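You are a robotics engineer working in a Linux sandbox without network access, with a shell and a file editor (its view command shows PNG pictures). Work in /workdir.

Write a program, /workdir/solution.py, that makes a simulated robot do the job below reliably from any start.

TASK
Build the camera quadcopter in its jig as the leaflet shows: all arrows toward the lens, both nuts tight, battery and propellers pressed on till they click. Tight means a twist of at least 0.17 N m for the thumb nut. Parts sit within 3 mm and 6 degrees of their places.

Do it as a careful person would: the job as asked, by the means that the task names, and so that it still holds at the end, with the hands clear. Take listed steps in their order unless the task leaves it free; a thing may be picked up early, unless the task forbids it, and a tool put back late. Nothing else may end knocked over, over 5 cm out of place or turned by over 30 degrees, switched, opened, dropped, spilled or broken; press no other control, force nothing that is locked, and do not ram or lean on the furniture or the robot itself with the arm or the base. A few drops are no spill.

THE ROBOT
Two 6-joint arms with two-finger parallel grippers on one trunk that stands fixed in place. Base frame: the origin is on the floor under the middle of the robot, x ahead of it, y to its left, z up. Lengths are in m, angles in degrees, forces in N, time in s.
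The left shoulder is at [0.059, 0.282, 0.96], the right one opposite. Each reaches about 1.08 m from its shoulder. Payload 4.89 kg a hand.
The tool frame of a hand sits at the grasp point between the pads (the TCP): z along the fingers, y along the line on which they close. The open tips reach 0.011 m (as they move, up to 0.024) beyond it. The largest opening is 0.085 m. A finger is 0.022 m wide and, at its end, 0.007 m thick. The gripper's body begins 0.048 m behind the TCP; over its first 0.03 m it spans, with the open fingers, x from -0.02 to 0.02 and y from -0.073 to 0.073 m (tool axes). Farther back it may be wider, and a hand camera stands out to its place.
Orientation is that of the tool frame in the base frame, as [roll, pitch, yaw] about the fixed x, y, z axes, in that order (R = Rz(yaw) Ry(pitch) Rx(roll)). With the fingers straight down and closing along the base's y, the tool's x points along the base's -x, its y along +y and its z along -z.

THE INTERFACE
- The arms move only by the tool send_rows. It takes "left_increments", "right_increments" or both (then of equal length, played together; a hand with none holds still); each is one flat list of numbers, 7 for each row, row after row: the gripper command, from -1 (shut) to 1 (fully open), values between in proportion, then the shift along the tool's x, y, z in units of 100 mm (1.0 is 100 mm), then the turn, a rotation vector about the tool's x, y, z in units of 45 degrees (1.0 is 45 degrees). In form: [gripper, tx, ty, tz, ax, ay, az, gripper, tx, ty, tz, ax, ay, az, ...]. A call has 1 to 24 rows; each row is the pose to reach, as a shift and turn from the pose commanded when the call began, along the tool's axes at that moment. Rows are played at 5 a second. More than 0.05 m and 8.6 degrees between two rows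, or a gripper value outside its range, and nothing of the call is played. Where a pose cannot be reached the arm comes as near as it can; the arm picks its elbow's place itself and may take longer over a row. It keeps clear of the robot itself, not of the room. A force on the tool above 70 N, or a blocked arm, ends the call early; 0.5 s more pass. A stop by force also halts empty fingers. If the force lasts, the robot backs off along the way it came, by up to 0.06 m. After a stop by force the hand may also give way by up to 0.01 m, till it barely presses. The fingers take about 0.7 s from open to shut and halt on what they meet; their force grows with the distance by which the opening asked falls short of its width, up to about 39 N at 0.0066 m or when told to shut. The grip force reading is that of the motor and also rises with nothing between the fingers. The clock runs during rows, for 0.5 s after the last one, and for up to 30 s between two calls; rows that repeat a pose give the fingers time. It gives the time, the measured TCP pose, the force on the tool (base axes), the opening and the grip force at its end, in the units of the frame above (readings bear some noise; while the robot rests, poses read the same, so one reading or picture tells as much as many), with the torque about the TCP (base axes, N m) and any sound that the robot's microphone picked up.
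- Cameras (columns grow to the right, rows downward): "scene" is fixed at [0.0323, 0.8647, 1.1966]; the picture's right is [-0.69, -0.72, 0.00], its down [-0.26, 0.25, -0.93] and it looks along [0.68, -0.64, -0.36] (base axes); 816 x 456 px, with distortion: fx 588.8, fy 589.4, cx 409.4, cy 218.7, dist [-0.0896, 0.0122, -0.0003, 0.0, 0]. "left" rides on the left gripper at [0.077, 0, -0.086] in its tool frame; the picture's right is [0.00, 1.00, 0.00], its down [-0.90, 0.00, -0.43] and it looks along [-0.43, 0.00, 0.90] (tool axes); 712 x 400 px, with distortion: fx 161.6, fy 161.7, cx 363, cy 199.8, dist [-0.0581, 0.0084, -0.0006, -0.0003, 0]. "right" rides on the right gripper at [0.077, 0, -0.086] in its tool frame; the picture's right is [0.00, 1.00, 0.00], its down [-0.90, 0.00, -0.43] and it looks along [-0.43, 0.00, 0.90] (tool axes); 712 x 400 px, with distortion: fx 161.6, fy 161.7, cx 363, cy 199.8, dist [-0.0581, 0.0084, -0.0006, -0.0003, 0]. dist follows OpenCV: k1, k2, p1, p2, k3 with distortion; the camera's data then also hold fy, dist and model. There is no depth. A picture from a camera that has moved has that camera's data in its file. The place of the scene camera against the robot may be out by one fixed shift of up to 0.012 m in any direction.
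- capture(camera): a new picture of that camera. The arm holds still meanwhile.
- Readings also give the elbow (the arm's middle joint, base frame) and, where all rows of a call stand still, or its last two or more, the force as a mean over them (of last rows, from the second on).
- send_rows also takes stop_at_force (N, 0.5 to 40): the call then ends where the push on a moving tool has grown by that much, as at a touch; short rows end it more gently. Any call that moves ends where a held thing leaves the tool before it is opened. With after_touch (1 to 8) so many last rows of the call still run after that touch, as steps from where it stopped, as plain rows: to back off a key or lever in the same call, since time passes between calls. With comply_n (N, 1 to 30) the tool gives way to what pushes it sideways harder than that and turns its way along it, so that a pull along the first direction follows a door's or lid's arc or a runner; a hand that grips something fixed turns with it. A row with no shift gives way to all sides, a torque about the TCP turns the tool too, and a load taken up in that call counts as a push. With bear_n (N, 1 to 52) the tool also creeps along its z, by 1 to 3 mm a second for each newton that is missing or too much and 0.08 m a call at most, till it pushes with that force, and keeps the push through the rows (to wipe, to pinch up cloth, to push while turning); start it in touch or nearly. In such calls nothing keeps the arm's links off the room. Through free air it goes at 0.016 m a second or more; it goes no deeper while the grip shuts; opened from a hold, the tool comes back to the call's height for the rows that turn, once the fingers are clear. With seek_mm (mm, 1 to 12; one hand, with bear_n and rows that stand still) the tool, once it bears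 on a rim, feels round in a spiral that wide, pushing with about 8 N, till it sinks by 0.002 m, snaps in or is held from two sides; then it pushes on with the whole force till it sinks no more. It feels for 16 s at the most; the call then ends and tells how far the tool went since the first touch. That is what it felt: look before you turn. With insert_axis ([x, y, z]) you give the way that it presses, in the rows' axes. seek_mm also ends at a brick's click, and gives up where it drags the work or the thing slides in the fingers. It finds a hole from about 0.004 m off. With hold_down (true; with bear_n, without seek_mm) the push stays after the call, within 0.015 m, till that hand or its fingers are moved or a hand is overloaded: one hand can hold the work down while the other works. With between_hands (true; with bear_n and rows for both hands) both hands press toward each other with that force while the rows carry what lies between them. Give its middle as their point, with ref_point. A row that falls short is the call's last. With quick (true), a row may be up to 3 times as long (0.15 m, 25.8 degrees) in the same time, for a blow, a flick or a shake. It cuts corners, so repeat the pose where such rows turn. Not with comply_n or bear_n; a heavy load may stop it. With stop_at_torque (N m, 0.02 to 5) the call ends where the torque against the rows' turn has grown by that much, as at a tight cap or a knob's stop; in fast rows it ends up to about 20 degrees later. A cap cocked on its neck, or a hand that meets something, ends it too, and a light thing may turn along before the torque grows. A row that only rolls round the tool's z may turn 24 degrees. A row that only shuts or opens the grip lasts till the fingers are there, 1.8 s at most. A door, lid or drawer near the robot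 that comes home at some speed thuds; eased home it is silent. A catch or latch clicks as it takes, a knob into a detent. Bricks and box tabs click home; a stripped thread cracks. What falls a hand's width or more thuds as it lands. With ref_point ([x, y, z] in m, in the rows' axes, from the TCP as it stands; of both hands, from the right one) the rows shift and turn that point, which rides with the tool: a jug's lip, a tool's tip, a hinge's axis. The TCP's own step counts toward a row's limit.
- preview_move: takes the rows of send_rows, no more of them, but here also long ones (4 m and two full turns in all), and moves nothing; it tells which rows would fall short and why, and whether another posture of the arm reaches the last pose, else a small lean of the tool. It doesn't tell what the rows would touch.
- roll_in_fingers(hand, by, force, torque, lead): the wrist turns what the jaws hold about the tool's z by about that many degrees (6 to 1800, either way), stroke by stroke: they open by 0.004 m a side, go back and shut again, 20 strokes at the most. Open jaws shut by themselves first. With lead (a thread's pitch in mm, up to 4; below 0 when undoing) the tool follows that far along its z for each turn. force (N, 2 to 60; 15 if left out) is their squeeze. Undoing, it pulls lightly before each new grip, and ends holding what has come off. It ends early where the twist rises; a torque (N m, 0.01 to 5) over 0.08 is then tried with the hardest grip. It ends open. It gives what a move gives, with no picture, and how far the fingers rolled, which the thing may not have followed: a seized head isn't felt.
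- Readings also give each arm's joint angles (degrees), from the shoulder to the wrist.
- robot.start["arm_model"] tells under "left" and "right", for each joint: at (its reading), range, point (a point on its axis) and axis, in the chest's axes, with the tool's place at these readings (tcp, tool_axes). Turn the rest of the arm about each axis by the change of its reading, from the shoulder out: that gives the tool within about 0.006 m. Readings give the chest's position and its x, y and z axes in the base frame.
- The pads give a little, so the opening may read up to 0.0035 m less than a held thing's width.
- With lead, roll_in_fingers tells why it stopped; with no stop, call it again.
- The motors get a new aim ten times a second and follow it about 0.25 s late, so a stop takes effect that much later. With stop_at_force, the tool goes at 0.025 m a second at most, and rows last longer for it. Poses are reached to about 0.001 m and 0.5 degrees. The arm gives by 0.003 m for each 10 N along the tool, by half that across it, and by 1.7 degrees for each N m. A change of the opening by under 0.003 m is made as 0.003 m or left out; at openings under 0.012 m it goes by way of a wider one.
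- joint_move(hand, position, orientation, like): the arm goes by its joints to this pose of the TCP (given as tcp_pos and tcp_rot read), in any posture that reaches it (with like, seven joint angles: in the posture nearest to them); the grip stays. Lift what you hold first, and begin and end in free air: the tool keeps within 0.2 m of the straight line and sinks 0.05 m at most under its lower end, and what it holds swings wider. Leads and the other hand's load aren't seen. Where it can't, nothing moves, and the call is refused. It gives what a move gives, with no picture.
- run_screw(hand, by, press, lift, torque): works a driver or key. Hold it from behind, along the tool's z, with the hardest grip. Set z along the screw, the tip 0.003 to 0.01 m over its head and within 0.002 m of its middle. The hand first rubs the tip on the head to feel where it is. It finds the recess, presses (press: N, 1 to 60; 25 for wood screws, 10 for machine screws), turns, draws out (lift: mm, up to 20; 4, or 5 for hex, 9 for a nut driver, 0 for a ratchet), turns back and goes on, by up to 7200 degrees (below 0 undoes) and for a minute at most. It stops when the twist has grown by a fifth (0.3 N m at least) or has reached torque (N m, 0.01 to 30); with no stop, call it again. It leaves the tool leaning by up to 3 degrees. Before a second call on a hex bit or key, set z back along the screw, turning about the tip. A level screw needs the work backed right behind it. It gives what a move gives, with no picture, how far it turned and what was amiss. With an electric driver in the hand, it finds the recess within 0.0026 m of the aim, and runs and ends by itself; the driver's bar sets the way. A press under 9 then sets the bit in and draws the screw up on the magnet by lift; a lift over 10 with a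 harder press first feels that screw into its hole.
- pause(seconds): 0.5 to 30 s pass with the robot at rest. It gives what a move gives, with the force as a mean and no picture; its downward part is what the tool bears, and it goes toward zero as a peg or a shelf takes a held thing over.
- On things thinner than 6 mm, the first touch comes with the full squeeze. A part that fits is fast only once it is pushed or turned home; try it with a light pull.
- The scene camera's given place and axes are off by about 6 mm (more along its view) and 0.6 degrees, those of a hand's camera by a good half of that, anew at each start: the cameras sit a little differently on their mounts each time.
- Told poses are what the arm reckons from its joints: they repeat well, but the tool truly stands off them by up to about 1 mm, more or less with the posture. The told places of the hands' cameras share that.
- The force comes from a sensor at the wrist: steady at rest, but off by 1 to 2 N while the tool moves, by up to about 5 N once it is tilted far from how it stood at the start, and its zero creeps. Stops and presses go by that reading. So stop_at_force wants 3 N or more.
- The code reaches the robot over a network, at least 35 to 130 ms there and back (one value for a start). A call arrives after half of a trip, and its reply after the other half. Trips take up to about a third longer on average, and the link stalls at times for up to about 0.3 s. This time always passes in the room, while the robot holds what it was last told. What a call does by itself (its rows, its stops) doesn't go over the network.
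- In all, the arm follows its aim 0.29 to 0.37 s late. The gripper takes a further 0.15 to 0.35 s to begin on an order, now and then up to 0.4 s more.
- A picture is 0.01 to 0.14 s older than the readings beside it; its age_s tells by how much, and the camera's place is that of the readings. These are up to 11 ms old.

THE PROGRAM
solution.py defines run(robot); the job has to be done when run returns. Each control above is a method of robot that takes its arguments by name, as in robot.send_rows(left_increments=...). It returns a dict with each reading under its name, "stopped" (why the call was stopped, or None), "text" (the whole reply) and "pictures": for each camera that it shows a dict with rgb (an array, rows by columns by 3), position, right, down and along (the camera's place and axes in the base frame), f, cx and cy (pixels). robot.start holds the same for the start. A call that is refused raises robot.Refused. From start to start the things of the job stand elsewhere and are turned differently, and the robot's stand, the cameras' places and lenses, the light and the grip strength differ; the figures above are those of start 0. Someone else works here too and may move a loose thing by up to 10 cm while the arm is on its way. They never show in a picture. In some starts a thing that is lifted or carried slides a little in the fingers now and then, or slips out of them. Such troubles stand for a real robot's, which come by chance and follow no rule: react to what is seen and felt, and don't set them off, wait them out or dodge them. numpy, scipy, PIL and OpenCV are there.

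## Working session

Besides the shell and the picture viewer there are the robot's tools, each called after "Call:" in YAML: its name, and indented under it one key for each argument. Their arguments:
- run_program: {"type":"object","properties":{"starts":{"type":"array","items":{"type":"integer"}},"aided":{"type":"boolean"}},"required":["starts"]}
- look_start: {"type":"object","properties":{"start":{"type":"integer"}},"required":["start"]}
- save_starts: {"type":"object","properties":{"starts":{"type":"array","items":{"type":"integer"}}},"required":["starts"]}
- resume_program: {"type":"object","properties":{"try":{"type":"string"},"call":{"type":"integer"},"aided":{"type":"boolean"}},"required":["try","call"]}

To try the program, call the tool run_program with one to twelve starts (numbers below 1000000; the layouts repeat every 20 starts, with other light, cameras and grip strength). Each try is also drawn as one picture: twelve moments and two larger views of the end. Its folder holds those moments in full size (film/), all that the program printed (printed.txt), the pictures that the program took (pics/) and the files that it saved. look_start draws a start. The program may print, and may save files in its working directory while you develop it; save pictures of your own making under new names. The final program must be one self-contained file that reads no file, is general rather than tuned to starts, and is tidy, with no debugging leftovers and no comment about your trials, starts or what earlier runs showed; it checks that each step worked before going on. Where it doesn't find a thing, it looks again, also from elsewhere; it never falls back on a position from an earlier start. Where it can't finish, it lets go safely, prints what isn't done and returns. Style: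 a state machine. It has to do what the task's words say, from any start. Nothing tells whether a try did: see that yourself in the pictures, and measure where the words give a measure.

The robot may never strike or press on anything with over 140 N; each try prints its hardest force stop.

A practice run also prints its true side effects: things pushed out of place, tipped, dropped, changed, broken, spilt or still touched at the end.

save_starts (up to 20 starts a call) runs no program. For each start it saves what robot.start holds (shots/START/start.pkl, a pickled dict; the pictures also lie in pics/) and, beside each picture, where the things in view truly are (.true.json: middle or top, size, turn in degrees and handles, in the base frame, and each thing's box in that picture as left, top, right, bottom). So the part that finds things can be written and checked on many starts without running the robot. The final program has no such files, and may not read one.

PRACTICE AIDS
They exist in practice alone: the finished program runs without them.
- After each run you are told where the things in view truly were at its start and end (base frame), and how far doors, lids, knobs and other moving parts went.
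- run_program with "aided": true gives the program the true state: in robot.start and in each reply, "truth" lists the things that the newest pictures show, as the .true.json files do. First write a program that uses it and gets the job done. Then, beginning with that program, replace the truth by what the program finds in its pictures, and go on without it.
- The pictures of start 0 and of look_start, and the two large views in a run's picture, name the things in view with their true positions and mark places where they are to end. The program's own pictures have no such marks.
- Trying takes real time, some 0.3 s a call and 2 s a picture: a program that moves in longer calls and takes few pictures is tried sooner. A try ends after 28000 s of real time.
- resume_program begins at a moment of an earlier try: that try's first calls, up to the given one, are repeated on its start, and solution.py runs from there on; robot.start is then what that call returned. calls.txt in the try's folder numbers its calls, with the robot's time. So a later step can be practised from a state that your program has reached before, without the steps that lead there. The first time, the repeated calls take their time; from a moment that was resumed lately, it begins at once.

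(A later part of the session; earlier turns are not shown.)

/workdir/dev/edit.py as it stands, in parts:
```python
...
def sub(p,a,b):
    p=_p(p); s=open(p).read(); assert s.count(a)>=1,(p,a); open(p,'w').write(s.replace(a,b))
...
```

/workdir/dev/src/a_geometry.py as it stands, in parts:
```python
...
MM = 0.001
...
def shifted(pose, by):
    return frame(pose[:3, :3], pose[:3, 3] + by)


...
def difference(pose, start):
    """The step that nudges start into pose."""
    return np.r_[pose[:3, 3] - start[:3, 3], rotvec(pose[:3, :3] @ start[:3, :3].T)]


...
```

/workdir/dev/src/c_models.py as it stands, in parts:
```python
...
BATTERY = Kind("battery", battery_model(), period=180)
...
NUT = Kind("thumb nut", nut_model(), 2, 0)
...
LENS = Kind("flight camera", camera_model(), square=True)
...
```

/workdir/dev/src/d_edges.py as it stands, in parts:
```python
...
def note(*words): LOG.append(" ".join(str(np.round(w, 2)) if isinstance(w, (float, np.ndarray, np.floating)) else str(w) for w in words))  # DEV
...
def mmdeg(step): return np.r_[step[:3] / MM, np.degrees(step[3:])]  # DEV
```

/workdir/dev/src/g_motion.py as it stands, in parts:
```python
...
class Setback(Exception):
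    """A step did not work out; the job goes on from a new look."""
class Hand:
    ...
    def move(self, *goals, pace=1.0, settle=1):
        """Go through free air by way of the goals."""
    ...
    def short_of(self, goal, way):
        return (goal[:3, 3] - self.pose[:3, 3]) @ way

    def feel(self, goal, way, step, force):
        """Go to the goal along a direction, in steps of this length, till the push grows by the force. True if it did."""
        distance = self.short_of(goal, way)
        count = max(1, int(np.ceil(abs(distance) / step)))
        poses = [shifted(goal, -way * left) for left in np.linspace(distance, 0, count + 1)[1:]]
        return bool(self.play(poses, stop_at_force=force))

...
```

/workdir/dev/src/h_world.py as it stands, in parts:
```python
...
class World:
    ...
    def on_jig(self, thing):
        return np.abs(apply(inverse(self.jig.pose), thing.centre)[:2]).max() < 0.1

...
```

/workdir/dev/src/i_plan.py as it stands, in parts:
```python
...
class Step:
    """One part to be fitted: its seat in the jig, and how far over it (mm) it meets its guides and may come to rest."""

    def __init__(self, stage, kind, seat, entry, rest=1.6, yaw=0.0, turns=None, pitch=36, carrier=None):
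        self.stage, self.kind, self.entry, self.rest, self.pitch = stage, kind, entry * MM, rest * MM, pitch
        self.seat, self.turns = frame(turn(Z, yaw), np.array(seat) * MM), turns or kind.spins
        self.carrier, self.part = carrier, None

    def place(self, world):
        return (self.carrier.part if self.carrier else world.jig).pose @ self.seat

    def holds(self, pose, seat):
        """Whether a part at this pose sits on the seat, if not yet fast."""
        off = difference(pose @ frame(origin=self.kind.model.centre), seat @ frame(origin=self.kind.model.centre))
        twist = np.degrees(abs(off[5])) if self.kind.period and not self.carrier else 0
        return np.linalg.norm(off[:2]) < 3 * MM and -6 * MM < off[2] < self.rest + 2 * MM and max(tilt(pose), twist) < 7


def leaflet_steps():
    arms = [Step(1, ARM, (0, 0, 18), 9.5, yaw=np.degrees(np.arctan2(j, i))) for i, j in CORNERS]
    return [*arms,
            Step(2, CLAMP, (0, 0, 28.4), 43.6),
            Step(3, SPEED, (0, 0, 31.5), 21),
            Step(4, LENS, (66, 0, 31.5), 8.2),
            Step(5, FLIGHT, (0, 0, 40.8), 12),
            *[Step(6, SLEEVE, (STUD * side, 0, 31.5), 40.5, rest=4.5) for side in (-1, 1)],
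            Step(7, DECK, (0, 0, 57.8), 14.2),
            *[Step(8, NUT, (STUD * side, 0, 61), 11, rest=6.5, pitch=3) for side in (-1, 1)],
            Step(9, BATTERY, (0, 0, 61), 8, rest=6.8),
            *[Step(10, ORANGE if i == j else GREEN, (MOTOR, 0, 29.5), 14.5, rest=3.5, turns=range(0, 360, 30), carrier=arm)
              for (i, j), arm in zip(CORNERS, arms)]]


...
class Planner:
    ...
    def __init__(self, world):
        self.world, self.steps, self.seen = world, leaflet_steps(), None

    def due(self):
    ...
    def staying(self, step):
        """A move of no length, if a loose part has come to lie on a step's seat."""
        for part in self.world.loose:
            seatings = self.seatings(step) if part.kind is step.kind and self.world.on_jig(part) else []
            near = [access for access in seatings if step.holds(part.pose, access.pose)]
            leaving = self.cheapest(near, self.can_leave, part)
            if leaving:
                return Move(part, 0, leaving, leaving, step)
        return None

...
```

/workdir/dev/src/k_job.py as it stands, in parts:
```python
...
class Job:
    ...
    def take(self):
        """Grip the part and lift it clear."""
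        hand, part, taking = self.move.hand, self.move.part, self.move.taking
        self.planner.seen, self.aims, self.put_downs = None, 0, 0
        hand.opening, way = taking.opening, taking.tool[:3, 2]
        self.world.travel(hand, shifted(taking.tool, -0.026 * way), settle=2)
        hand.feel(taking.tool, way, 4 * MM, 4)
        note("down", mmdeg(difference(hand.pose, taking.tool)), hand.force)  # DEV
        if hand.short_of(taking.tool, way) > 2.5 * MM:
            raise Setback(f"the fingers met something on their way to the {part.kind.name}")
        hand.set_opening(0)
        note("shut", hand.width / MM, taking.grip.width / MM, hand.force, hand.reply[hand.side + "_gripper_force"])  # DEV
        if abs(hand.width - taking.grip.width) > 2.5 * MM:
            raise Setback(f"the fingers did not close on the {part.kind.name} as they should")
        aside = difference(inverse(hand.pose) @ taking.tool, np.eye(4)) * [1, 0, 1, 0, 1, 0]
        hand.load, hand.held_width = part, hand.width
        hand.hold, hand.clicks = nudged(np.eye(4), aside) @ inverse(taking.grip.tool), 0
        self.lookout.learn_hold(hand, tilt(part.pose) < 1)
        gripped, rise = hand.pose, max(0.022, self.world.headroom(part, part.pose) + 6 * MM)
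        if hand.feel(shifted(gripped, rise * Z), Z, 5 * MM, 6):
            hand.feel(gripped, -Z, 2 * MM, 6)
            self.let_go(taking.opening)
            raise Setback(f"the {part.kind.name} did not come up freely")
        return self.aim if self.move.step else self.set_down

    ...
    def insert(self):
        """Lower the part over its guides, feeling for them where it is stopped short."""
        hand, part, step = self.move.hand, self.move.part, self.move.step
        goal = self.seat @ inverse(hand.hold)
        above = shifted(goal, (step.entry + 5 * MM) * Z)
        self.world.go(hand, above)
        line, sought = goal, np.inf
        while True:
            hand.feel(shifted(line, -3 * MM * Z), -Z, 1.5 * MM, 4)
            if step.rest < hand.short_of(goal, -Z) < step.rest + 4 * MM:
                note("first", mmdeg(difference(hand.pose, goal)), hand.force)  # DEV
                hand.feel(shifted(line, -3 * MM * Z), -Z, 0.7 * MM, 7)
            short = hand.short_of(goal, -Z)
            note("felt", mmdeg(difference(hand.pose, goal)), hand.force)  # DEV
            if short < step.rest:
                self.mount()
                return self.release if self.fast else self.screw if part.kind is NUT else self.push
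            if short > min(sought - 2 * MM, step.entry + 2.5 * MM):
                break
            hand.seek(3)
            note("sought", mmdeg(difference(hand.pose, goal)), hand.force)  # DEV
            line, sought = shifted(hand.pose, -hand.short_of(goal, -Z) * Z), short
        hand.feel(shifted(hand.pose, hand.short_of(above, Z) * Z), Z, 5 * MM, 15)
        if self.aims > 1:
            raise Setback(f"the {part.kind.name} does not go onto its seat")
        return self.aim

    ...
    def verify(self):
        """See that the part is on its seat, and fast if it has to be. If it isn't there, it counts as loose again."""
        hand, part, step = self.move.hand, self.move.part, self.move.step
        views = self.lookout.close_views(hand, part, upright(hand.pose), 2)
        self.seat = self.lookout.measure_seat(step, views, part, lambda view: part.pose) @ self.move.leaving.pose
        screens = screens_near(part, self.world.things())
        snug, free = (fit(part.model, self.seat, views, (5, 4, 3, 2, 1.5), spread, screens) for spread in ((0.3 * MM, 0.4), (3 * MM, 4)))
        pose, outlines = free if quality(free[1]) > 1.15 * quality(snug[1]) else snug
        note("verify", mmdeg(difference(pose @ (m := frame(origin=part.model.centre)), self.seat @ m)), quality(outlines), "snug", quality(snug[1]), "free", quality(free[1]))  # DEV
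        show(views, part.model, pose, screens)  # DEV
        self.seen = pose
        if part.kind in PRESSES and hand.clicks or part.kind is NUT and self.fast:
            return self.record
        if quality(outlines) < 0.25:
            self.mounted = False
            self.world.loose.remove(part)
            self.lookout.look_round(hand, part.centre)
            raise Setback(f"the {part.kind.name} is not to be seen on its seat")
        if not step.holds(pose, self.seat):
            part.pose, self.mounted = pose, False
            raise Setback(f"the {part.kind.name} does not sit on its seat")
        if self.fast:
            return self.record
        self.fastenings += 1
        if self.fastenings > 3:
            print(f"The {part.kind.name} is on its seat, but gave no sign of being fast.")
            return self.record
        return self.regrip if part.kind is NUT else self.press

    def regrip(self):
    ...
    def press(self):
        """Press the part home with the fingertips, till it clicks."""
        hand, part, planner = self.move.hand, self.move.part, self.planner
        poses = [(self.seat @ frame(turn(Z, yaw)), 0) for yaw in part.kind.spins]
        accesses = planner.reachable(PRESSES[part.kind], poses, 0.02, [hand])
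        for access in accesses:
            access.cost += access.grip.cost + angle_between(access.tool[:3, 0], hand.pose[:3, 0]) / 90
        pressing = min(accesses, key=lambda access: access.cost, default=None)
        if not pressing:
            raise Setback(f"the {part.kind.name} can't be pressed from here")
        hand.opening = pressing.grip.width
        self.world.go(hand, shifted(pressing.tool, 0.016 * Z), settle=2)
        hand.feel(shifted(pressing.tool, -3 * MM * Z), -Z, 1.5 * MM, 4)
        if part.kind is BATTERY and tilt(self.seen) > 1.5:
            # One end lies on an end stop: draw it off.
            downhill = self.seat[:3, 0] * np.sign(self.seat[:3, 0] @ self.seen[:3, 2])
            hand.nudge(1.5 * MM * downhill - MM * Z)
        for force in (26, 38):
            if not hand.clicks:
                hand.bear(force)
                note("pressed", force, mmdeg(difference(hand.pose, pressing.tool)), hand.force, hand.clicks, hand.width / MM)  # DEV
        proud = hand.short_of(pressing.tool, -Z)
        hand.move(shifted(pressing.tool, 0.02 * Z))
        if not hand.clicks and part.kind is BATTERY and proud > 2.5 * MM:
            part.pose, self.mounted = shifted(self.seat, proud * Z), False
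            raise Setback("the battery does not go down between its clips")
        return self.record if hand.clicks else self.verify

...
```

```bash
cd /workdir; cat dev/src/j_look.py; cat dev/exp/harness.py dev/exp/cam1.py dev/build.py
```

```text
from i_plan import *  # DEV


# ---------------------------------------------------------------- looking round

SLIDING = (np.array([1, 0.3, 2]) * MM, (0.2, 3, 0.3))


def facing(direction):
    """Fingers down, with the camera looking along this direction."""
    return turn(Z, np.degrees(np.arctan2(direction[1], direction[0]))) @ DOWN


def upright(tool):
    """The nearest rotation to the tool's with the fingers no more than 20 degrees from straight down."""
    lean = 180 - tilt(tool)
    return tool[:3, :3] if lean < 20 else turn(np.cross(tool[:3, 2], -Z), lean - 20) @ tool[:3, :3]


class Lookout:
    """Takes pictures with the hands' cameras and keeps the world up to date with them."""

    def __init__(self, world, planner):
        self.world, self.planner = world, planner

    def find_jig(self):
        for ahead, lean in ((0.65, 12), (0.75, 20), (0.55, 5)):
            views = []
            for hand in sorted(self.world.hands, key=lambda hand: hand.pose[1, 3] * hand.outward):
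                hand.move(frame(turn(Y, -lean) @ DOWN, (ahead, 0.19 * hand.outward, 1.02)), pace=2)
                views.append(hand.look())
            pose, match = find_jig(views)
            if match > 0.45:
                self.world.jig, self.world.fixtures = Thing(JIG, pose), [Thing(UNSEEN, pose)]
                return True
        return False

    def circle_jig(self, hand):
        """Views of the jig from several sides."""
        centre, views = self.world.jig.pose[:3, 3], []
        radial = unit((centre - hand.base) * [1, 1, 0])
        for yaw, short, height, lean in ((-80, 0.05, 0.17, 0), (0, 0.15, 0.15, 25), (0, 0.04, 0.19, 0),
                                         (70, 0.1, 0.17, 15), (140, 0.03, 0.16, 0)):
            ahead = turn(Z, yaw * hand.outward) @ radial
            views += self.world.observe(hand, centre, centre - short * ahead + height * Z,
                                        turn(np.cross(ahead, Z), lean) @ facing(ahead), 0.07)
        return views

    def sweep(self, hand, shift=0.0):
        """Views of the hand's half of the table."""
        views = []
        for row, aside in enumerate((0.44, 0.27, 0.09)):
            for ahead in (-0.17, -0.01, 0.15)[::-1 if row % 2 else 1]:
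                spot = self.world.jig.pose[:3, 3] + (ahead + shift / 2, (aside + shift) * hand.outward, 0)
                views += self.world.observe(hand, spot, spot + 0.2 * Z, facing(X), 0.06)
        return views

    def touch_table(self, hand, views):
        """The table's height, felt at a bare spot near the jig."""
        world = self.world
        plan = Plan(views, world.jig.pose[:3, 3], (0.22, 0.4), 5 * MM)
        spots = plan.grid[ndimage.distance_transform_edt(np.pad(plan.layer("table", 0) > 0.6, 1))[1:-1, 1:-1] * plan.step > 0.034]
        spots = spots[np.argsort(np.linalg.norm(spots - world.jig.pose[:3, 3] + 0.1 * X, axis=1))]
        for spot in spots[::10][:4]:
            hand.opening = 22 * MM
            tool = frame(facing(spot - hand.base), spot + tip_reach(hand.opening) * Z)
            if hand.reaches(shifted(tool, 0.07 * Z)):
                world.travel(hand, shifted(tool, 0.05 * Z))
                touched = (hand.feel(shifted(tool, 4 * MM * Z), -Z, 5 * MM, 4)
                           or hand.feel(shifted(tool, -5 * MM * Z), -Z, 0.5 * MM, 3))
                note("touch", hand.side, (hand.pose[:3, 3] - tool[:3, 3]) / MM, hand.force, hand.width / MM)  # DEV
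                height = hand.pose[2, 3] - tip_reach(hand.width)
                hand.move(shifted(tool, 0.05 * Z))
                if touched and abs(height - world.table) < 3 * MM:
                    return height
        return world.table

    def calibrate(self, hand, first):
        """Learn how the hand's camera sits. Gives the views taken, which cover the hand's half of the table."""
        world, agreed = self.world, self.world.jig.pose
        close = self.circle_jig(hand)
        world.jig.pose, hand.mount, match = calibrate(close, agreed, hand.mount, 10 * MM)
        note("calibrated", hand.side, world.jig.pose[:3, 3] / MM, mmdeg(difference(hand.mount, np.eye(4))), match)  # DEV
        if match < 0.35:
            world.jig.pose, hand.mount = agreed, np.eye(4)
            raise Setback(f"the {hand.side} camera does not show the jig as it should")
        views = close + self.sweep(hand)
        felt = shifted(world.jig.pose, (self.touch_table(hand, views) - world.table) * Z)
        felt, hand.mount, match = calibrate(close, felt, hand.mount, 0.003 * MM)
        note("felt", hand.side, felt[:3, 3] / MM, mmdeg(difference(hand.mount, np.eye(4))), match)  # DEV
        world.jig.pose = frame(turn(Z, heading(felt)), felt[:3, 3]) if first else agreed
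        hand.bias = world.jig.pose[:3, 3] - felt[:3, 3]
        hand.pose = shifted(hand.pose, hand.bias)
        for view in views:
            view.tool, view.screens = shifted(view.tool, hand.bias), [(model, shifted(pose, hand.bias)) for model, pose in view.screens]
            view.remount(hand.mount)
        return views

    def map_table(self, views):
        """Find the table's rim, the leaflet and the trays."""
        world = self.world
        plan = Plan(views, apply(world.jig.pose, (-0.03, 0, 0)), (0.29, 0.63), 5 * MM)
        world.rim = plan.tabletop()
        pose, match = find_leaflet(views, world.jig.pose)
        world.fixtures = [Thing(LEAFLET, pose)] if match > 0.35 else world.fixtures
        for kind in TRAYS:
            world.fixtures += search(kind, 1, plan, world.things(), world.rim)
        for rest in (tray for tray in world.fixtures if tray.kind is REST):
            showing = best_views(views, rest.centre, 6)
            rest.pose = max((rest.pose @ frame(turn(Z, yaw)) for yaw in SQUARE),
                            key=lambda pose: support([Outline(view, RAILS, pose).measure(2) for view in showing], 1.2))

    def missing(self, kind):
        return kind.count - sum(thing.kind is kind for thing in self.world.things())

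    def seats(self, kind):
        """Poses at which a part of this kind would stand on a seat that is due, or be caught on its guides."""
        return [shifted(step.place(self.world), share * step.entry * Z)
                for step in self.planner.due() if step.kind is kind for share in (0, 0.4, 0.75)]

    def nearest_hand(self, point):
        return min(self.world.hands, key=lambda hand: np.linalg.norm(hand.base - point) + 0.1 * np.linalg.norm(hand.pose[:3, 3] - point))

    def scan_table(self, views, undisturbed=False):
        """Find the missing parts in views of the whole table; for those that don't stand upright, follow up their colours."""
        world = self.world
        plan = Plan(views, apply(world.jig.pose, (-0.03, 0, 0)), (0.27, 0.6))
        for kind in filter(self.missing, PARTS):
            for thing in search(kind, self.missing(kind), plan, world.things(), world.rim):
                thing.doubtful = not undisturbed or tilt(thing.pose) > ASKEW
                world.loose += [thing] * (thing.quality > PLAUSIBLE)
        for kind in filter(self.missing, PARTS):
            for spot in [*plan.clues(kind, [world.jig, *world.seated, *world.loose], world.rim), world.jig.pose[:3, 3]]:
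                if self.missing(kind):
                    self.look_round(self.nearest_hand(spot), spot)

    def find_parts(self, views, centre, half):
        """Add to the world those missing parts that the views show round a point: first the upright, then the others."""
        world, plan, hints = self.world, Plan(views, centre, half), {}
        for kind in filter(self.missing, PARTS):
            found = search(kind, self.missing(kind), plan, world.things(), world.rim)
            hints[kind] = [thing.pose for thing in found] + self.seats(kind)
            for thing in found:
                thing.doubtful = True
                world.loose += [thing] * (thing.quality > SURE)
        for kind in PARTS:
            for _ in range(self.missing(kind)):
                thing = Rummage(kind, views, world.things(), centre, half, world.rim).best(hints[kind])
                if not thing:
                    break
                thing.doubtful = True
                world.loose.append(thing)

    def close_views(self, hand, part, like, count, height=0.125):
        views, size = [], min(part.model.radius, 0.04)
        for ahead, aside in ((0.015, 0.03), (0.04, -0.03), (-0.005, -0.01), (0.02, -0.11), (0.02, 0.11))[:count]:
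            eye = part.centre + like @ (ahead, aside, 0) + height * Z
            views += self.world.observe(hand, part.centre, eye, like, size, 0.14)
        return views

    def examine(self, part):
        """Look at a part from several sides to learn which way up it lies. It is forgotten if it isn't there."""
        world, part.doubtful = self.world, False
        hand = self.nearest_hand(part.centre)
        views = self.close_views(hand, part, facing(part.centre - hand.base), 5, 0.14)
        if len(views) > 1:
            centre, half = np.r_[part.centre[:2], world.table], 1.5 * part.model.radius + 0.03
            found = Rummage(part.kind, views, world.things(part), centre, half, world.rim).best([part.pose] + self.seats(part.kind))
            if found:
                part.pose, part.quality = found.pose, found.quality
                note("examined", part.kind.name, part.centre / MM, tilt(part.pose), part.quality, len(views))  # DEV
                show(views, part.model, part.pose, screens_near(part, world.things()))  # DEV
            else:
                world.loose.remove(part)
                self.look_round(hand, part.centre)

    def remeasure(self, part, views):
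        """Bring a loose part's pose up to date. False if the views don't show it there."""
        world = self.world
        others = world.things(part)
        tried = [refine(Thing(part.model, part.pose @ lookalike, part.kind), views, others, world.table, (7, 5, 3, 2, 1.5), 1)
                 for lookalike in part.kind.lookalikes]
        best = max(tried, key=lambda thing: thing.quality)
        note("remeasure", part.kind.name, len(views), [round(t.quality, 2) for t in tried], mmdeg(difference(best.pose, part.pose)), tilt(best.pose))  # DEV
        if best.quality > PLAUSIBLE:
            part.pose, part.quality = best.pose, best.quality
        return best.quality > PLAUSIBLE

    def inspect(self, hand, part, like):
        """Measure a loose part and its neighbours from near by. False, and the part forgotten, if it is not there."""
        world = self.world
        views = self.close_views(hand, part, like, 2 if tilt(part.pose) < 1 else 3)
        if not views:
            raise Setback(f"the {hand.side} camera can't get near the {part.kind.name}")
        if not self.remeasure(part, views):
            world.loose.remove(part)
            self.look_round(hand, part.centre)
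            return False
        show(views, part.model, part.pose, screens_near(part, world.things()))  # DEV
        for other in world.loose:
            near = other is not part and other.gap(part.centre[None])[0] < 0.045
            if near and len(best_views(views, other.centre, 2)) == 2:
                self.remeasure(other, views)
        return True

    def look_round(self, hand, centre):
        """Look for missing parts in the surroundings of a point."""
        world, views, centre = self.world, [], np.r_[centre[:2], self.world.table]
        like = facing(centre - hand.base)
        height = 0.24 if np.linalg.norm(centre - world.jig.pose[:3, 3]) < 0.2 else 0.2
        for i, j in CORNERS:
            spot = centre + like @ (0.06 * i, 0.06 * j, 0)
            views += world.observe(hand, spot, spot + height * Z, like, 0.06)
        self.find_parts(views, centre, 0.17)

    def look_everywhere(self, shift):
        """Search the whole table for the parts that are missing, or no longer where they were."""
        world, views = self.world, []
        for hand in world.hands:
            views += self.sweep(hand, shift)
        for part in list(world.loose):
            showing = best_views(views, part.centre, 5)
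            if len(showing) > 1 and not self.remeasure(part, showing):
                world.loose.remove(part)
        self.scan_table(views)

    def learn_hold(self, hand, level):
        """See how the part just gripped sits in the fingers, and how it looks there."""
        model, view = hand.load.model, hand.look().balance(self.world.jig.pose)
        spread = (np.array([0.15, 0.3, 0.1]) * MM, (0.1, 0.1, 0.5)) if level else (np.array([0.5, 0.3, 0.5]) * MM, (1, 1.5, 1.5))
        nominal = hand.hold  # DEV
        hand.hold = fit(model, hand.hold, [view.aboard()], (4, 3, 2, 1.5), spread)[0]
        hand.sight, outlines = fit(model, hand.hold, [view.aboard()], (3, 2, 1.5), SLIDING)
        note("hold", mmdeg(difference(hand.hold @ (m := frame(origin=model.centre)), nominal @ m)), "sight", mmdeg(difference(hand.sight @ m, nominal @ m)), quality(outlines))  # DEV
        show([view], model, view.tool @ hand.hold)  # DEV
        return quality(outlines)

    def watch_hold(self, hand, views):
        """Follow a slide of the held part in the fingers. Gives how far its farthest point has moved."""
        model, aboard = hand.load.model, [view.aboard() for view in views]
        tip = frame(origin=(tip_reach(hand.width) - 4 * MM) * Z)
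        slides = [tip @ frame(turn(Y, pitch), drop * MM * Z) @ inverse(tip) for pitch in (0, -12, 12) for drop in (0, 4, 8)]
        fits = [fit(model, slide @ hand.sight, aboard, (4, 3, 2, 1.5), SLIDING) for slide in slides]
        merits = [quality(outlines) * (1 if rank else 1.2) for rank, (_, outlines) in enumerate(fits)]
        sight = fits[np.argmax(merits)][0]
        before, after = (apply(pose, model.vertices) for pose in (hand.sight, sight))
        pixels = np.linalg.norm(aboard[0].project(after) - aboard[0].project(before), axis=1).mean()
        note("slide", mmdeg(difference(sight @ (m := frame(origin=model.centre)), hand.sight @ m)), "px", pixels, np.array(merits))  # DEV
        show(views[-1:], model, views[-1].tool @ sight)  # DEV
        if pixels < 1:
            return 0.0
        hand.hold, hand.sight = sight @ inverse(hand.sight) @ hand.hold, sight
        return np.linalg.norm(after - before, axis=1).max()

    def views_beside(self, hand, hover):
        """Views of a seat from both sides of a hover over it, past the held part."""
        world, views = self.world, []
        cloud = world.cloud(world.things(hand.load), hover[:3, 3], 0.35)
        for side in sorted((1, -1), key=lambda side: side * hover[:3, 1] @ (hover[:3, 3] - hand.pose[:3, 3])):
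            poses = [shifted(hover, unit(hover[:3, 0] * [1, 1, 0]) * -back + hover[:3, 1] * side * aside + rise * Z)
                     for aside, back, rise in itertools.product((0.028, 0.012, 0), (0.035, 0), (0, 0.015, 0.03))]
            pose = next((pose for pose in poses if hand.reaches(pose) and world.clearance(hand, pose, cloud, 6 * MM) > 4 * MM), hover)
            world.travel(hand, pose, settle=2)
            views.append(hand.look().balance(world.jig.pose))
        return views

    def measure_seat(self, step, views, part, pose):
        """How a step's seat has to be moved to agree with views that also show a part, at a pose for each view."""
        world = self.world
        if step.carrier:
            anchors, model, place = [step.carrier.part], ARM.model, step.carrier.part.pose
        else:
            anchors, place = [world.jig] + [thing for thing in world.seated if thing.kind is not ARM], world.jig.pose
            model = Model([solid.moved(inverse(place) @ thing.pose) for thing in anchors for solid in thing.model.solids])
        screens = screens_near(Thing(model, place), world.things(part, *anchors))
        views = [copy.copy(view) for view in views]
        for view in views:
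            view.screens = view.screens + [(part.model, pose(view))]
        seen, outlines = fit(model, place, views, (4, 3, 2, 1.5), (np.array([2, 2, 0.3]) * MM, (0.03, 0.03, 1.5)), screens)
        note("seat", mmdeg(difference(seen @ step.seat, place @ step.seat)), support(outlines))  # DEV
        show(views, model, seen, screens)  # DEV
        return seen @ inverse(place)
import pickle, time, os, json, traceback, re
CONF = {}  # CONF
KINDS = {k.name: k for k in TRAYS + PARTS}
class Done(BaseException): pass
class Counting:
    def __init__(s, robot): s.r = robot; s.start = robot.start; s.Refused = robot.Refused
    def __getattr__(s, name):
        def call(**kw):
            CALLS[0] += 1
            out = getattr(s.r, name)(**kw)
            if name != 'capture' and (out.get('stopped') or name != 'send_rows' or 'bear_n' in kw or re.search('sound|heard', out['text'], re.I)):
                note('   >', CALLS[0], name, {k: v for k, v in kw.items() if 'incr' not in k and 'axis' not in k}, brief(out))
            return out
        return call
def brief(out):
    return ' | '.join(l for l in out['text'].split('\n') if not re.match(r'(left|right|chest|time)[_ :]', l)).replace('the force on the tool changed by as much as was asked', 'F').replace("; the commanded pose now lies on the row's line, as far along as the tool got", '')[:420]
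def sound(hand): return ''
def checkpoint(job):
    w = job.world; n = sum(bool(s.part) for s in job.steps)
    pack = lambda L: [(t.kind.name if t.kind else 'leaflet', t.pose, t.quality) for t in L]
    if job.planner.seen: return
    pickle.dump(dict(start={k: job.robot.start[k] for k in ('arm_model', 'chest position')}, call=CALLS[0], jig=w.jig.pose, rim=w.rim, fixtures=pack(w.fixtures), seated=pack(w.seated), loose=pack(w.loose),
                     hands=[(h.mount, h.bias, h.opening) for h in w.hands], steps=[w.seated.index(s.part) if s.part else None for s in job.steps]), open(f'ck{CALLS[0]}.pkl', 'wb'))
    note('CHECKPOINT', CALLS[0], 'seated', n)
    if n >= CONF.get('stop', 99): raise Done
def restore(job, ck):
    w = job.world
    unpack = lambda L: [Thing(KINDS[n].model if n in KINDS else LEAFLET, T, KINDS.get(n)) for n, T, q in L]
    w.jig, w.rim, w.fixtures, w.seated, w.loose = Thing(JIG, ck['jig']), ck['rim'], unpack(ck['fixtures']), unpack(ck['seated']), unpack(ck['loose'])
    for h, v in zip(w.hands, ck['hands']): h.mount, h.bias, h.opening = v
    for s, i in zip(job.steps, ck['steps']): s.part = None if i is None else w.seated[i]
    for h in w.hands: h.read(job.robot.start)
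    CALLS[0] = ck['call']
def run(robot):
    t0 = time.time(); robot = Counting(robot); ck = None
    if robot.start['time'] > 0:
        ck = pickle.load(open(CONF['resume'], 'rb'))
        robot.start = {**ck['start'], **robot.start}
        if 'left_tcp_pos' not in robot.start: robot.start = {**robot.start, **robot.pause(seconds=0.5)}; ck['call'] += 1
    job = Job(robot)
    try:
        if ck: restore(job, ck)
        if ck: job.surveyed = True
        if 'pre' in globals(): pre(job)
        job.run(job.choose if ck else job.survey)
    except Done: pass
    except Exception: note(traceback.format_exc()); print(traceback.format_exc()[-500:])
    open('log.txt', 'w').write('\n'.join(LOG) + '\n')
    pickle.dump(RECORD, open('log.pkl', 'wb')); pickle.dump(SHOWN, open('shown.pkl', 'wb'))
    print('real', round(time.time() - t0), 'cpu', round(time.process_time()), 'seated', len(job.world.seated))
def pre(job):
    def truth(label, hand):
        for cam in (hand.side,):
            r = job.robot.capture(camera=cam)
            for t in r.get('truth', []):
                if 'flight camera' in t['name']:
                    print(label, {k: v for k, v in t.items() if k not in ('name', 'box', 'picture', 'camera')}, 'belief', (apply(hand.pose @ hand.hold, LENS.model.centre) / MM).round(1) if hand.hold is not None else None, hand.force)
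    def insert():
        hand, step = job.move.hand, job.move.step
        goal = job.seat @ inverse(hand.hold)
        print('seat', apply(job.seat, LENS.model.centre) / MM, 'grip', mmdeg(difference(job.move.taking.grip.tool, np.eye(4))))
        above = shifted(goal, (step.entry + 5 * MM) * Z)
        job.world.go(hand, above); truth('above', hand)
        for k in range(2):
            hand.feel(shifted(goal, -3 * MM * Z), -Z, 1.5 * MM, 4); print(mmdeg(difference(hand.pose, goal)).round(1)); truth('felt', hand)
        if hand.short_of(goal, -Z) > 1.6 * MM:
            hand.seek(3); print(mmdeg(difference(hand.pose, goal)).round(1)); truth('sought', hand)
        job.mount(); job.release(); truth('released', hand)
        try: job.verify()
        except Setback as e: print(e)
        truth('verified', hand); print(LOG[-1])
        raise Done
    job.insert = insert
"""build.py [--final] [extra.py ...]: join dev/src into solution.py (DEV lines are kept unless --final, DEV imports never)"""
import sys,glob,re,os
final='--final' in sys.argv
extra=[a for a in sys.argv[1:] if not a.startswith('--')]
upto=[a[7:] for a in sys.argv if a.startswith('--upto=')]
files=sorted(glob.glob('/workdir/dev/src/*.py'))
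if upto: files=[f for f in files if os.path.basename(f)[0]<=upto[0]]
out=[]
for f in files+extra:
    lines=[l for l in open(f).read().split('\n') if not (l.endswith('# DEV') and (final or re.match(r'from [a-z]_\w+ import',l)))]
    out.append('\n'.join(lines).strip('\n'))
text='\n\n\n'.join(out)+'\n'
text=re.sub(r'\n{4,}','\n\n\n',text)
text=text.replace('CONF = {}  # CONF','CONF = '+open('/workdir/dev/conf.json').read().strip())
compile(text,'solution.py','exec')
open('/workdir/solution.py','w').write(text)
print(len(text.split('\n')),'lines')
```

```bash
cd /workdir; echo '{"stop":99,"resume":"/workdir/runs/016_start105/ck247.pkl"}' > dev/conf.json; python dev/build.py dev/exp/harness.py dev/exp/cam1.py; ls runs/016_start105/ck*; cat dev/src/c_models.py
```

```text
2520 lines
runs/016_start105/ck115.pkl
runs/016_start105/ck136.pkl
runs/016_start105/ck148.pkl
runs/016_start105/ck158.pkl
runs/016_start105/ck181.pkl
runs/016_start105/ck202.pkl
runs/016_start105/ck225.pkl
runs/016_start105/ck247.pkl
runs/016_start105/ck277.pkl
runs/016_start105/ck301.pkl
runs/016_start105/ck323.pkl
runs/016_start105/ck350.pkl
runs/016_start105/ck376.pkl
runs/016_start105/ck397.pkl
runs/016_start105/ck411.pkl
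runs/016_start105/ck444.pkl
runs/016_start105/ck479.pkl
runs/016_start105/ck508.pkl
runs/016_start105/ck539.pkl
runs/016_start105/ck563.pkl
runs/016_start105/ck585.pkl
runs/016_start105/ck609.pkl
runs/016_start105/ck77.pkl
runs/016_start105/ck94.pkl
from c_hand_shape import *  # DEV


# ---------------------------------------------------------------- the kit (mm; +x toward the lens, +z up)

CORNERS = [(1, 1), (-1, 1), (-1, -1), (1, -1)]
STUD, MOTOR = 44, 110


def pin(x, y, radius, low, high):
    return prism(circle(x, y, radius)[::6], low, high, "metal", edges="")


def jig_model():
    solids = [prism(oblong(-100, 100, -100, 100, 12.4), 0, 6, "grey", step=6),
              prism(oblong(-60, 84, -32.5, 32.5), 6, 14, "grey", edges=""),
              prism(oblong(-56, 80, -28.3, 28.3, 5), 14, 18, "dark", edges="t", step=3),
              *arrow(58.2, 65.6, 74, 2.55, 7.1, 18)]
    for side in (-1, 1):
        solids += [prism(oblong(x0, x1, 28.5 * side, 32.5 * side), 14, 21, "grey", edges="")
                   for x0, x1 in ((51, 79), (-60, -48))]
        solids += [prism(oblong(12 + 68.3 * side, 12 + 72.3 * side, -21, 21), 14, 21, "grey", edges=""),
                   pin(STUD * side, 0, 3, 18, 72)]
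    for i, j in CORNERS:
        solids.append(prism(circle(77.78 * i, 77.78 * j, 14), 6, 18, "white", step=2))
        solids += [pin(r * i * 0.7071, r * j * 0.7071, 2.3, 18, 27.5) for r in (20, 36)]
    return Model(solids)


def arm_model():
    return Model([prism(oblong(13.3, 100, -7.9, 7.9, 1.5), 0, 10.3, "dark", bevel=0.4),
                  prism(circle(MOTOR, 0, 15.5), 0, 10.3, "dark", bevel=0.4),
                  prism(circle(MOTOR, 0, 14.7), 10.3, 27.5, "dark", edges="tw"),
                  prism(oblong(52.4, 59.6, -8.45, 8.45), 9.7, 11.1, "white", edges="t", step=1),
                  mark(circle(20, 0, 2.55), 10.3, "hole"), mark(circle(36, 0, 2.55), 10.3, "hole"),
                  pin(MOTOR, 0, 13, 27.5, 29), pin(MOTOR, 0, 5, 29, 31), pin(MOTOR, 0, 2.5, 31, 44)])


def clamp_model():
    walls = [oblong(53, 79.1, 10.7, 13.3), oblong(53, 79.1, -13.3, -10.7),
             oblong(53, 55.6, -13.3, 13.3), oblong(76.5, 79.1, -13.3, 13.3)]
    return Model([prism(oblong(-56, 80, -28.1, 28.1, 6.5), 0, 3, "grey", "metal", edges="t", step=2),
                  *[mark(circle(STUD * side, 0, 3.15), 3, "hole") for side in (-1, 1)],
                  *[prism(wall, 3, 11.2, "blue", bevel=0.5) for wall in walls],
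                  *[pin(15.25 * i, 15.25 * j, 1.65, 3, 24) for i, j in CORNERS]])


def board_model(colour):
    return Model([prism(oblong(-20.1, 20.1, -20.1, 20.1, 3.5), 0, 9.3, colour, bevel=0.3),
                  *[mark(circle(15.25 * i, 15.25 * j, 1.85), 9.3, "hole") for i, j in CORNERS],
                  *arrow(-3.9, 3.7, 12.7, 2.8, 7.7, 9.3)])


def camera_model():
    lens = frame(turn(Y, 90), (0, 0, 13.7 * MM))
    return Model([prism(oblong(-9.75, 9.75, -9.8, 9.8, 1.2), 0, 22, "dark", bevel=1, step=1),
                  mark([(-2.9, -7), (2.7, -5.6), (2.7, 4.4), (0.5, 6.7), (-2.9, 6.7)], 22, "white"),
                  prism(circle(0, 0, 5), 9.75, 13.8, "dark", place=lens, edges="w"),
                  prism(circle(0, 0, 6.5), 13.8, 20.1, "dark", place=lens, bevel=0.5, step=1)])


def sleeve_model():
    return Model([prism(circle(0, 0, 6.35), 0, 26.3, "yellow", bevel=0.3, step=1),
                  mark(circle(0, 0, 3.15), 26.3, "hole"), mark(circle(0, 0, 3.15), 0, "hole", facing=-1)])


def nut_model():
    return Model([prism(circle(0, 0, 12), 4, 14, "red", bevel=0.3, step=1), prism(circle(0, 0, 7), 0, 4, "red", edges="bw", step=1),
                  mark(circle(0, 0, 3.1), 14, "hole"), mark(circle(0, 0, 3.1), 0, "hole", facing=-1)])


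def deck_model():
    solids = [prism(oblong(-56, 73.6, -18.2, 18.2, 6), 0, 3.2, "dark", step=2, bevel=0.3),
              *arrow(59.1, 64.4, 71.1, 2.1, 6, 3.2)]
    for side in (-1, 1):
        solids += [mark(circle(STUD * side, 0, 3.2), 3.2, "hole"),
                   prism(oblong(-17.6, 17.6, 15.2 * side, 18.3 * side), 3.2, 11.2, "blue", bevel=0.7),
                   prism(oblong(29.5 * side, 32.6 * side, -10.8, 10.8), 3.2, 7, "blue", bevel=0.7)]
    return Model(solids)


def battery_model():
    lettering = [mark(oblong(-22, 22, 12, 18), 14.6, "dark", edges=False, place=frame(turn(Z, yaw) @ turn(X, 90))) for yaw in (0, 180)]
    return Model([prism(oblong(-24.5, 24.5, -14.6, 14.6), 0, 22.7, "yellow", bevel=1), *lettering,
                  *[prism(oblong(24.5 * side, 28.2 * side, -14.6, 14.6), 0, 22.7, "dark", bevel=1) for side in (-1, 1)]])


def propeller_model(colour, hand):
    # Along a blade: the radius, then how far aside and how high its leading and its trailing edge lie.
    stations = [(6.5, 3.3, 6.7, -2.6, 3.3), (12, 4.9, 7.1, -3.9, 3.2), (18, 7.2, 7.6, -5.8, 2.8), (25, 8.2, 7.6, -6.9, 2.5),
                (33, 7.6, 7.2, -6.5, 3), (41, 6.2, 6.4, -5.4, 3.7), (47, 4.4, 5.9, -4.1, 4.3), (51.3, 1, 5, -1, 5)]
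    solids = [prism(circle(0, 0, 7), 0, 13, colour, step=1),
              mark(circle(0, 0, 2.55), 13, "hole"), mark(circle(0, 0, 2.55), 0, "hole", facing=-1)]
    for side in (-1, 1):
        chords = np.array([[(r * side, y1 * side * hand, z1), (r * side, y2 * side * hand, z2)]
                           for r, y1, z1, y2, z2 in stations])
        for inner, outer in itertools.pairwise(chords):
            piece = lump([point + lift * Z for point in (*inner, *outer) for lift in (-0.3, 0.3)], colour)
            piece.rims = np.array([np.r_[(a + (b - a) * share) * MM, unit(b - a), np.zeros(6)]
                                   for a, b in zip(inner, outer) for share in (1 / 6, 1 / 2, 5 / 6)])
            solids.append(piece)
    return Model(solids)


def rails(colour, edges):
    return [prism(oblong(x - 4.7, x + 4.7, -70, 70), 4, 13, colour, edges=edges) for x in (-40, 30)]


def tray_model(length, width, height, fittings):
    return Model([prism(oblong(-length, length, -width, width), 0, height, "pink", step=5, bevel=0.5), *fittings])


RAILS = Model(rails("white", "t"))
JIG = jig_model()
LEAFLET = Model([lump([(x, y, z) for y in (-216, 216) for x, z in ((5, 0), (-85, 270), (-195, 0))], "white")])
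UNSEEN = Model([lump([(x, y, z) for y in (-300, 300) for x, z in ((-140, 0), (-210, 270), (-400, 0))], "white")])


class Kind:
    """One sort of thing: how many there are, and which turns leave it, or only its outline, as it was."""

    def __init__(self, name, model, count=1, period=360, square=False, reversible=False):
        self.name, self.model, self.count, self.period = name, model, count, period
        self.spins = range(0, 360, period or 20)
        self.lookalikes = [frame(turn(Z, yaw)) for yaw in range(0, 360, 90 if square else 360)]
        self.ends = [np.eye(4)] + [frame(turn(X, 180), 2 * model.centre)] * reversible
        self.twins = [end @ frame(turn(Z, yaw)) for end in self.ends for yaw in self.spins]


class Thing:
    """A model at a pose."""

    def __init__(self, model, pose, kind=None):
        self.model, self.pose, self.kind = model, pose, kind
        self.quality, self.doubtful, self.placed = 1.0, False, (None, None)

    @property
    def centre(self):
        return apply(self.pose, self.model.centre)

    @property
    def skin(self):
        if self.placed[0] is not self.pose:
            self.placed = self.pose, apply(self.pose, self.model.skin)
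        return self.placed[1]

    def gap(self, points):
        return self.model.gap(apply(inverse(self.pose), points))


REST = Kind("plate rest", tray_model(74, 74, 4, rails("pink", "")), period=90)
TRAYS = [Kind("propeller board", tray_model(114, 33.7, 8, [pin(x, 0, 2.5, 8, 15) for x in (-84, -28, 28, 84)]), period=180), REST,
         Kind("hardware board", tray_model(44.7, 44.7, 8, [pin(28 * i, 28 * j, 2.5, 8, 15) for i, j in CORNERS]), period=90)]
ARM = Kind("motor arm", arm_model(), 4)
CLAMP = Kind("clamp plate", clamp_model())
DECK = Kind("top deck", deck_model())
BATTERY = Kind("battery", battery_model(), period=180)
SPEED = Kind("speed controller", board_model("red"), square=True)
FLIGHT = Kind("flight controller", board_model("purple"), square=True)
GREEN = Kind("green propeller", propeller_model("green", 1), 2, 180)
ORANGE = Kind("orange propeller", propeller_model("orange", -1), 2, 180)
NUT = Kind("thumb nut", nut_model(), 2, 0)
SLEEVE = Kind("spacer sleeve", sleeve_model(), 2, 0, reversible=True)
LENS = Kind("flight camera", camera_model(), square=True)
PARTS = [ARM, CLAMP, DECK, BATTERY, SPEED, FLIGHT, GREEN, ORANGE, NUT, SLEEVE, LENS]
```

Call:
resume_program:
  try: "016_start105"
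  call: 247
  aided: true

```text
start 105: the program ran to its end; ended at 417 s after 30 calls; force stops 0; side effects: none; picture: runs/018_start105/film.png
truly, at the start (base frame, m): motor arm middle [0.66, 0.301, 0.762], turned 5.0 degrees; motor arm middle [0.62, 0.401, 0.762], turned -169.0 degrees; motor arm middle [0.708, 0.224, 0.762], turned -3.0 degrees; motor arm middle [0.639, 0.569, 0.762], turned -41.0 degrees; clamp plate middle [0.861, -0.064, 0.765], turned -43.0 degrees; speed controller middle [0.642, 0.014, 0.744], turned 31.0 degrees; flight controller middle [0.788, -0.251, 0.744], turned -140.0 degrees; flight camera middle [0.708, -0.065, 0.751], turned -51.0 degrees; spacer sleeve middle [0.769, -0.31, 0.753], turned -49.0 degrees; spacer sleeve middle [0.704, -0.021, 0.753], turned 162.0 degrees; top deck middle [0.827, -0.171, 0.758], turned -92.0 degrees; green propeller middle [0.943, 0.443, 0.746], turned 8.0 degrees; orange propeller middle [0.769, 0.542, 0.746], turned 35.0 degrees; green propeller middle [0.793, 0.324, 0.754], turned -161.0 degrees; orange propeller middle [0.713, 0.41, 0.746], turned 88.0 degrees; thumb nut middle [0.668, -0.4, 0.747], turned 49.0 degrees
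truly, at the end (base frame, m): motor arm middle [0.829, 0.05, 0.78], turned -45.0 degrees; motor arm middle [0.731, 0.051, 0.78], turned -135.0 degrees; motor arm middle [0.731, 0.149, 0.78], turned 135.0 degrees; motor arm middle [0.829, 0.149, 0.78], turned 45.0 degrees; clamp plate middle [0.768, 0.1, 0.78], turned -90.0 degrees; speed controller middle [0.78, 0.099, 0.777], turned -90.0 degrees; flight controller middle [0.788, -0.251, 0.744], turned -140.0 degrees; flight camera middle [0.709, 0.1, 0.783], turned -90.0 degrees; spacer sleeve middle [0.769, -0.31, 0.753], turned -49.0 degrees; spacer sleeve middle [0.61, -0.061, 0.753], turned 151.0 degrees; top deck middle [0.827, -0.171, 0.758], turned -92.0 degrees; green propeller middle [0.943, 0.443, 0.746], turned 8.0 degrees; orange propeller middle [0.769, 0.542, 0.746], turned 35.0 degrees; green propeller middle [0.793, 0.324, 0.754], turned -161.0 degrees; orange propeller middle [0.713, 0.41, 0.746], turned 88.0 degrees; thumb nut middle [0.668, -0.4, 0.747], turned 49.0 degrees
seat [708.72786882  99.56616062 781.77193086] grip [ 0.00000000e+00  0.00000000e+00  3.47708976e+01  1.80000000e+02
 -1.10218212e-14  0.00000000e+00]
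above {'centre': [0.708, 0.099, 0.796], 'size': [0.02, 0.03, 0.022], 'yaw': -90.0, 'tilt': 0, 'foot_top_z': [0.785, 0.807]} belief [708.1  99.2 794.8] [-0.2 -0.1  1. ]
[-0.  -0.5  5.4 -0.  -0.  -0.3]
felt {'centre': [0.709, 0.099, 0.788], 'size': [0.02, 0.03, 0.022], 'yaw': -90.0, 'tilt': 0, 'foot_top_z': [0.777, 0.799]} belief [708.7  99.1 787.2] [ 0.5 -0.1  0.7]
[-0.3  0.6 -0.9 -0.  -0.   0.2]
felt {'centre': [0.709, 0.1, 0.781], 'size': [0.02, 0.03, 0.022], 'yaw': -90.0, 'tilt': 0, 'foot_top_z': [0.77, 0.793]} belief [708.4 100.2 780.9] [-0.8  0.3  2. ]
released {'centre': [0.709, 0.1, 0.783], 'size': [0.02, 0.03, 0.022], 'yaw': -90.0, 'tilt': 0, 'foot_top_z': [0.772, 0.794]} belief [708.8 100.1 810.8] [-0.7  0.2  0.8]
verified {'centre': [0.709, 0.1, 0.783], 'size': [0.02, 0.03, 0.022], 'yaw': -90.0, 'tilt': 0, 'foot_top_z': [0.772, 0.794]} belief [740.9  69.3 826.8] [-0.1  0.4  1.7]
verify [ 0.38  0.26  0.11 -0.05  0.07  0.04] 0.55 snug 0.55 free 0.57
real 37 cpu 3 seated 6
```

```bash
cd /workdir; cat > /tmp/e.py <<'EOF'
import sys; sys.path.insert(0,'/workdir/dev')
from edit import sub, between
sub('k_job.py','''            hand.feel(shifted(line, -3 * MM * Z), -Z, 1.5 * MM, 4)
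            if step.rest < hand.short_of(goal, -Z) < step.rest + 4 * MM:
                note("first", mmdeg(difference(hand.pose, goal)), hand.force)  # DEV
                hand.feel(shifted(line, -3 * MM * Z), -Z, 0.7 * MM, 7)
''','''            hand.feel(shifted(line, -step.sink * Z), -Z, 1.5 * MM, 4)
            if step.rest < hand.short_of(goal, -Z) < step.rest + 5.5 * MM:
                note("first", mmdeg(difference(hand.pose, goal)), hand.force)  # DEV
                hand.feel(shifted(line, -step.sink * Z), -Z, 0.7 * MM, 7)
''')
sub('k_job.py','''        if not step.holds(pose, self.seat):
            part.pose, self.mounted = pose, False
            raise Setback(f"the {part.kind.name} does not sit on its seat")
        if self.fast:
            return self.record
        self.fastenings += 1
        if self.fastenings > 3:
            print(f"The {part.kind.name} is on its seat, but gave no sign of being fast.")
            return self.record
        return self.regrip if part.kind is NUT else self.press
''','''        if step.holds(pose, self.seat):
            self.fastenings += 1
            if self.fast:
                return self.record
            if self.fastenings < 3:
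                return self.regrip if part.kind is NUT else self.press
            if part.kind is NUT and pose[2, 3] < self.seat[2, 3] + 4 * MM:
                print("A thumb nut is on its thread, but does not take up the twist.")
                return self.finish
        part.pose, self.planner.misfit, self.mounted = pose, part, False
        raise Setback(f"the {part.kind.name} has not gone home on its seat")
''')
sub('k_job.py','''        proud = hand.short_of(pressing.tool, -Z)
        hand.move(shifted(pressing.tool, 0.02 * Z))
        if not hand.clicks and part.kind is BATTERY and proud > 2.5 * MM:
            part.pose, self.mounted = shifted(self.seat, proud * Z), False
            raise Setback("the battery does not go down between its clips")
''','''        hand.move(shifted(pressing.tool, 0.02 * Z))
''')
sub('k_job.py','''        self.planner.seen, self.aims, self.put_downs = None, 0, 0
''','''        self.planner.seen, self.planner.misfit, self.aims, self.put_downs = None, None, 0, 0
''')
sub('i_plan.py','''        self.world, self.steps, self.seen = world, leaflet_steps(), None
''','''        self.world, self.steps = world, leaflet_steps()
        self.seen = None      # the part just measured from near by, and the hand that did so
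        self.misfit = None    # a part that lies on its seat, but has to be put on anew
''')
sub('i_plan.py','''        for part in self.world.loose:
            seatings = self.seatings(step) if part.kind is step.kind and self.world.on_jig(part) else []
''','''        for part in (part for part in self.world.loose if part.kind is step.kind and part is not self.misfit):
            seatings = self.seatings(step) if self.world.on_jig(part) else []
''')
sub('i_plan.py','''    """One part to be fitted: its seat in the jig, and how far over it (mm) it meets its guides and may come to rest."""

    def __init__(self, stage, kind, seat, entry, rest=1.6, yaw=0.0, turns=None, pitch=36, carrier=None):
        self.stage, self.kind, self.entry, self.rest, self.pitch = stage, kind, entry * MM, rest * MM, pitch
''','''    """One part to be fitted, and its seat in the jig.

    It meets its guides at `entry` over the seat, may come to rest at `rest` over it, and is felt down to `sink` below it (mm).
    """

    def __init__(self, stage, kind, seat, entry, rest=1.6, sink=3.0, yaw=0.0, turns=None, pitch=36, carrier=None):
        self.stage, self.kind, self.pitch = stage, kind, pitch
        self.entry, self.rest, self.sink = entry * MM, rest * MM, sink * MM
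''')
sub('i_plan.py','Step(4, LENS, (66, 0, 31.5), 8.2)','Step(4, LENS, (66, 0, 31.5), 8.2, sink=0.3)')
EOF
cat dev/edit.py; python /tmp/e.py; grep -n "rolled\|roll_in" runs/016_start105/log.txt | cut -c1-230 | sed -n 1,16p
```

```text
def _p(p): return p if p.startswith('/') else '/workdir/dev/src/'+p
def sub(p,a,b):
    p=_p(p); s=open(p).read(); assert s.count(a)>=1,(p,a); open(p,'w').write(s.replace(a,b))
def between(p,a,b,new):
    p=_p(p); s=open(p).read(); i=s.index(a); j=s.index(b,i+1) if b else len(s); open(p,'w').write(s[:i]+new+s[j:])
362:   > 428 roll_in_fingers {'hand': 'left', 'by': 420, 'lead': 1, 'torque': 0.26} fingers rolled: 420.0 | strokes: 4
363:rolled [0.   0.1  4.26] 37.3 [ 0.9  0.9 -0.8] 179.78
364:   > 430 roll_in_fingers {'hand': 'left', 'by': 420, 'lead': 1, 'torque': 0.26} fingers rolled: 420.0 | strokes: 3
365:rolled [ 0.1  -0.2  -1.14] 37.3 [ 0.4  0.6 -0.6] 179.8
366:   > 432 roll_in_fingers {'hand': 'left', 'by': 420, 'lead': 1, 'torque': 0.26} fingers rolled: 420.0 | strokes: 4
367:rolled [ 0.6   0.   -0.64] 37.3 [ 0.1  0.7 -0.6] 179.4
368:   > 434 roll_in_fingers {'hand': 'left', 'by': 420, 'lead': 1, 'torque': 0.26} fingers rolled: 420.0 | strokes: 4
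369:rolled [ 0.    0.3  -1.44] 36.7 [ 0.2  0.5 -0.4] 178.86
370:   > 436 roll_in_fingers {'hand': 'left', 'by': 420, 'lead': 1, 'torque': 0.26} fingers rolled: 420.0 | strokes: 3
371:rolled [-0.2   0.    0.06] 35.9 [-0.1  0.3 -0.6] 178.59
372:   > 437 roll_in_fingers {'hand': 'left', 'by': 420, 'lead': 1, 'torque': 0.26} fingers rolled: 201.0 | strokes: 4 | stopped: the twist at the wrist rose to the torque asked for
373:rolled [-0.3   0.1   0.06] 35.9 [ 0.2  0.6 -0.2] 178.8
374:   > 438 roll_in_fingers {'hand': 'left', 'by': 420, 'lead': 1, 'torque': 0.26} fingers rolled: 1.0 | strokes: 2 | stopped: the twist at the wrist rose to the torque asked for
375:rolled [-0.2   0.2   0.26] 35.9 [ 0.4  0.9 -0.3] 178.86
401:   > 463 roll_in_fingers {'hand': 'right', 'by': 420, 'lead': 1, 'torque': 0.26} fingers rolled: 420.0 | strokes: 4
402:rolled [ 0.7  -0.2   5.49] 35.9 [-0.2  0.7  1.4] 179.24
```

```bash
cd /workdir; cat > /tmp/e.py <<'EOF'
import sys; sys.path.insert(0,'/workdir/dev')
from edit import sub, between
sub('k_job.py','''                return self.finish
        part.pose, self.planner.misfit, self.mounted = pose, part, False
''','''                return self.finish
            self.planner.misfit = part
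        part.pose, self.mounted = pose, False
''')
EOF
python /tmp/e.py; echo '{"stop":99}' > dev/conf.json; python dev/build.py dev/exp/harness.py
```

```text
2499 lines
```

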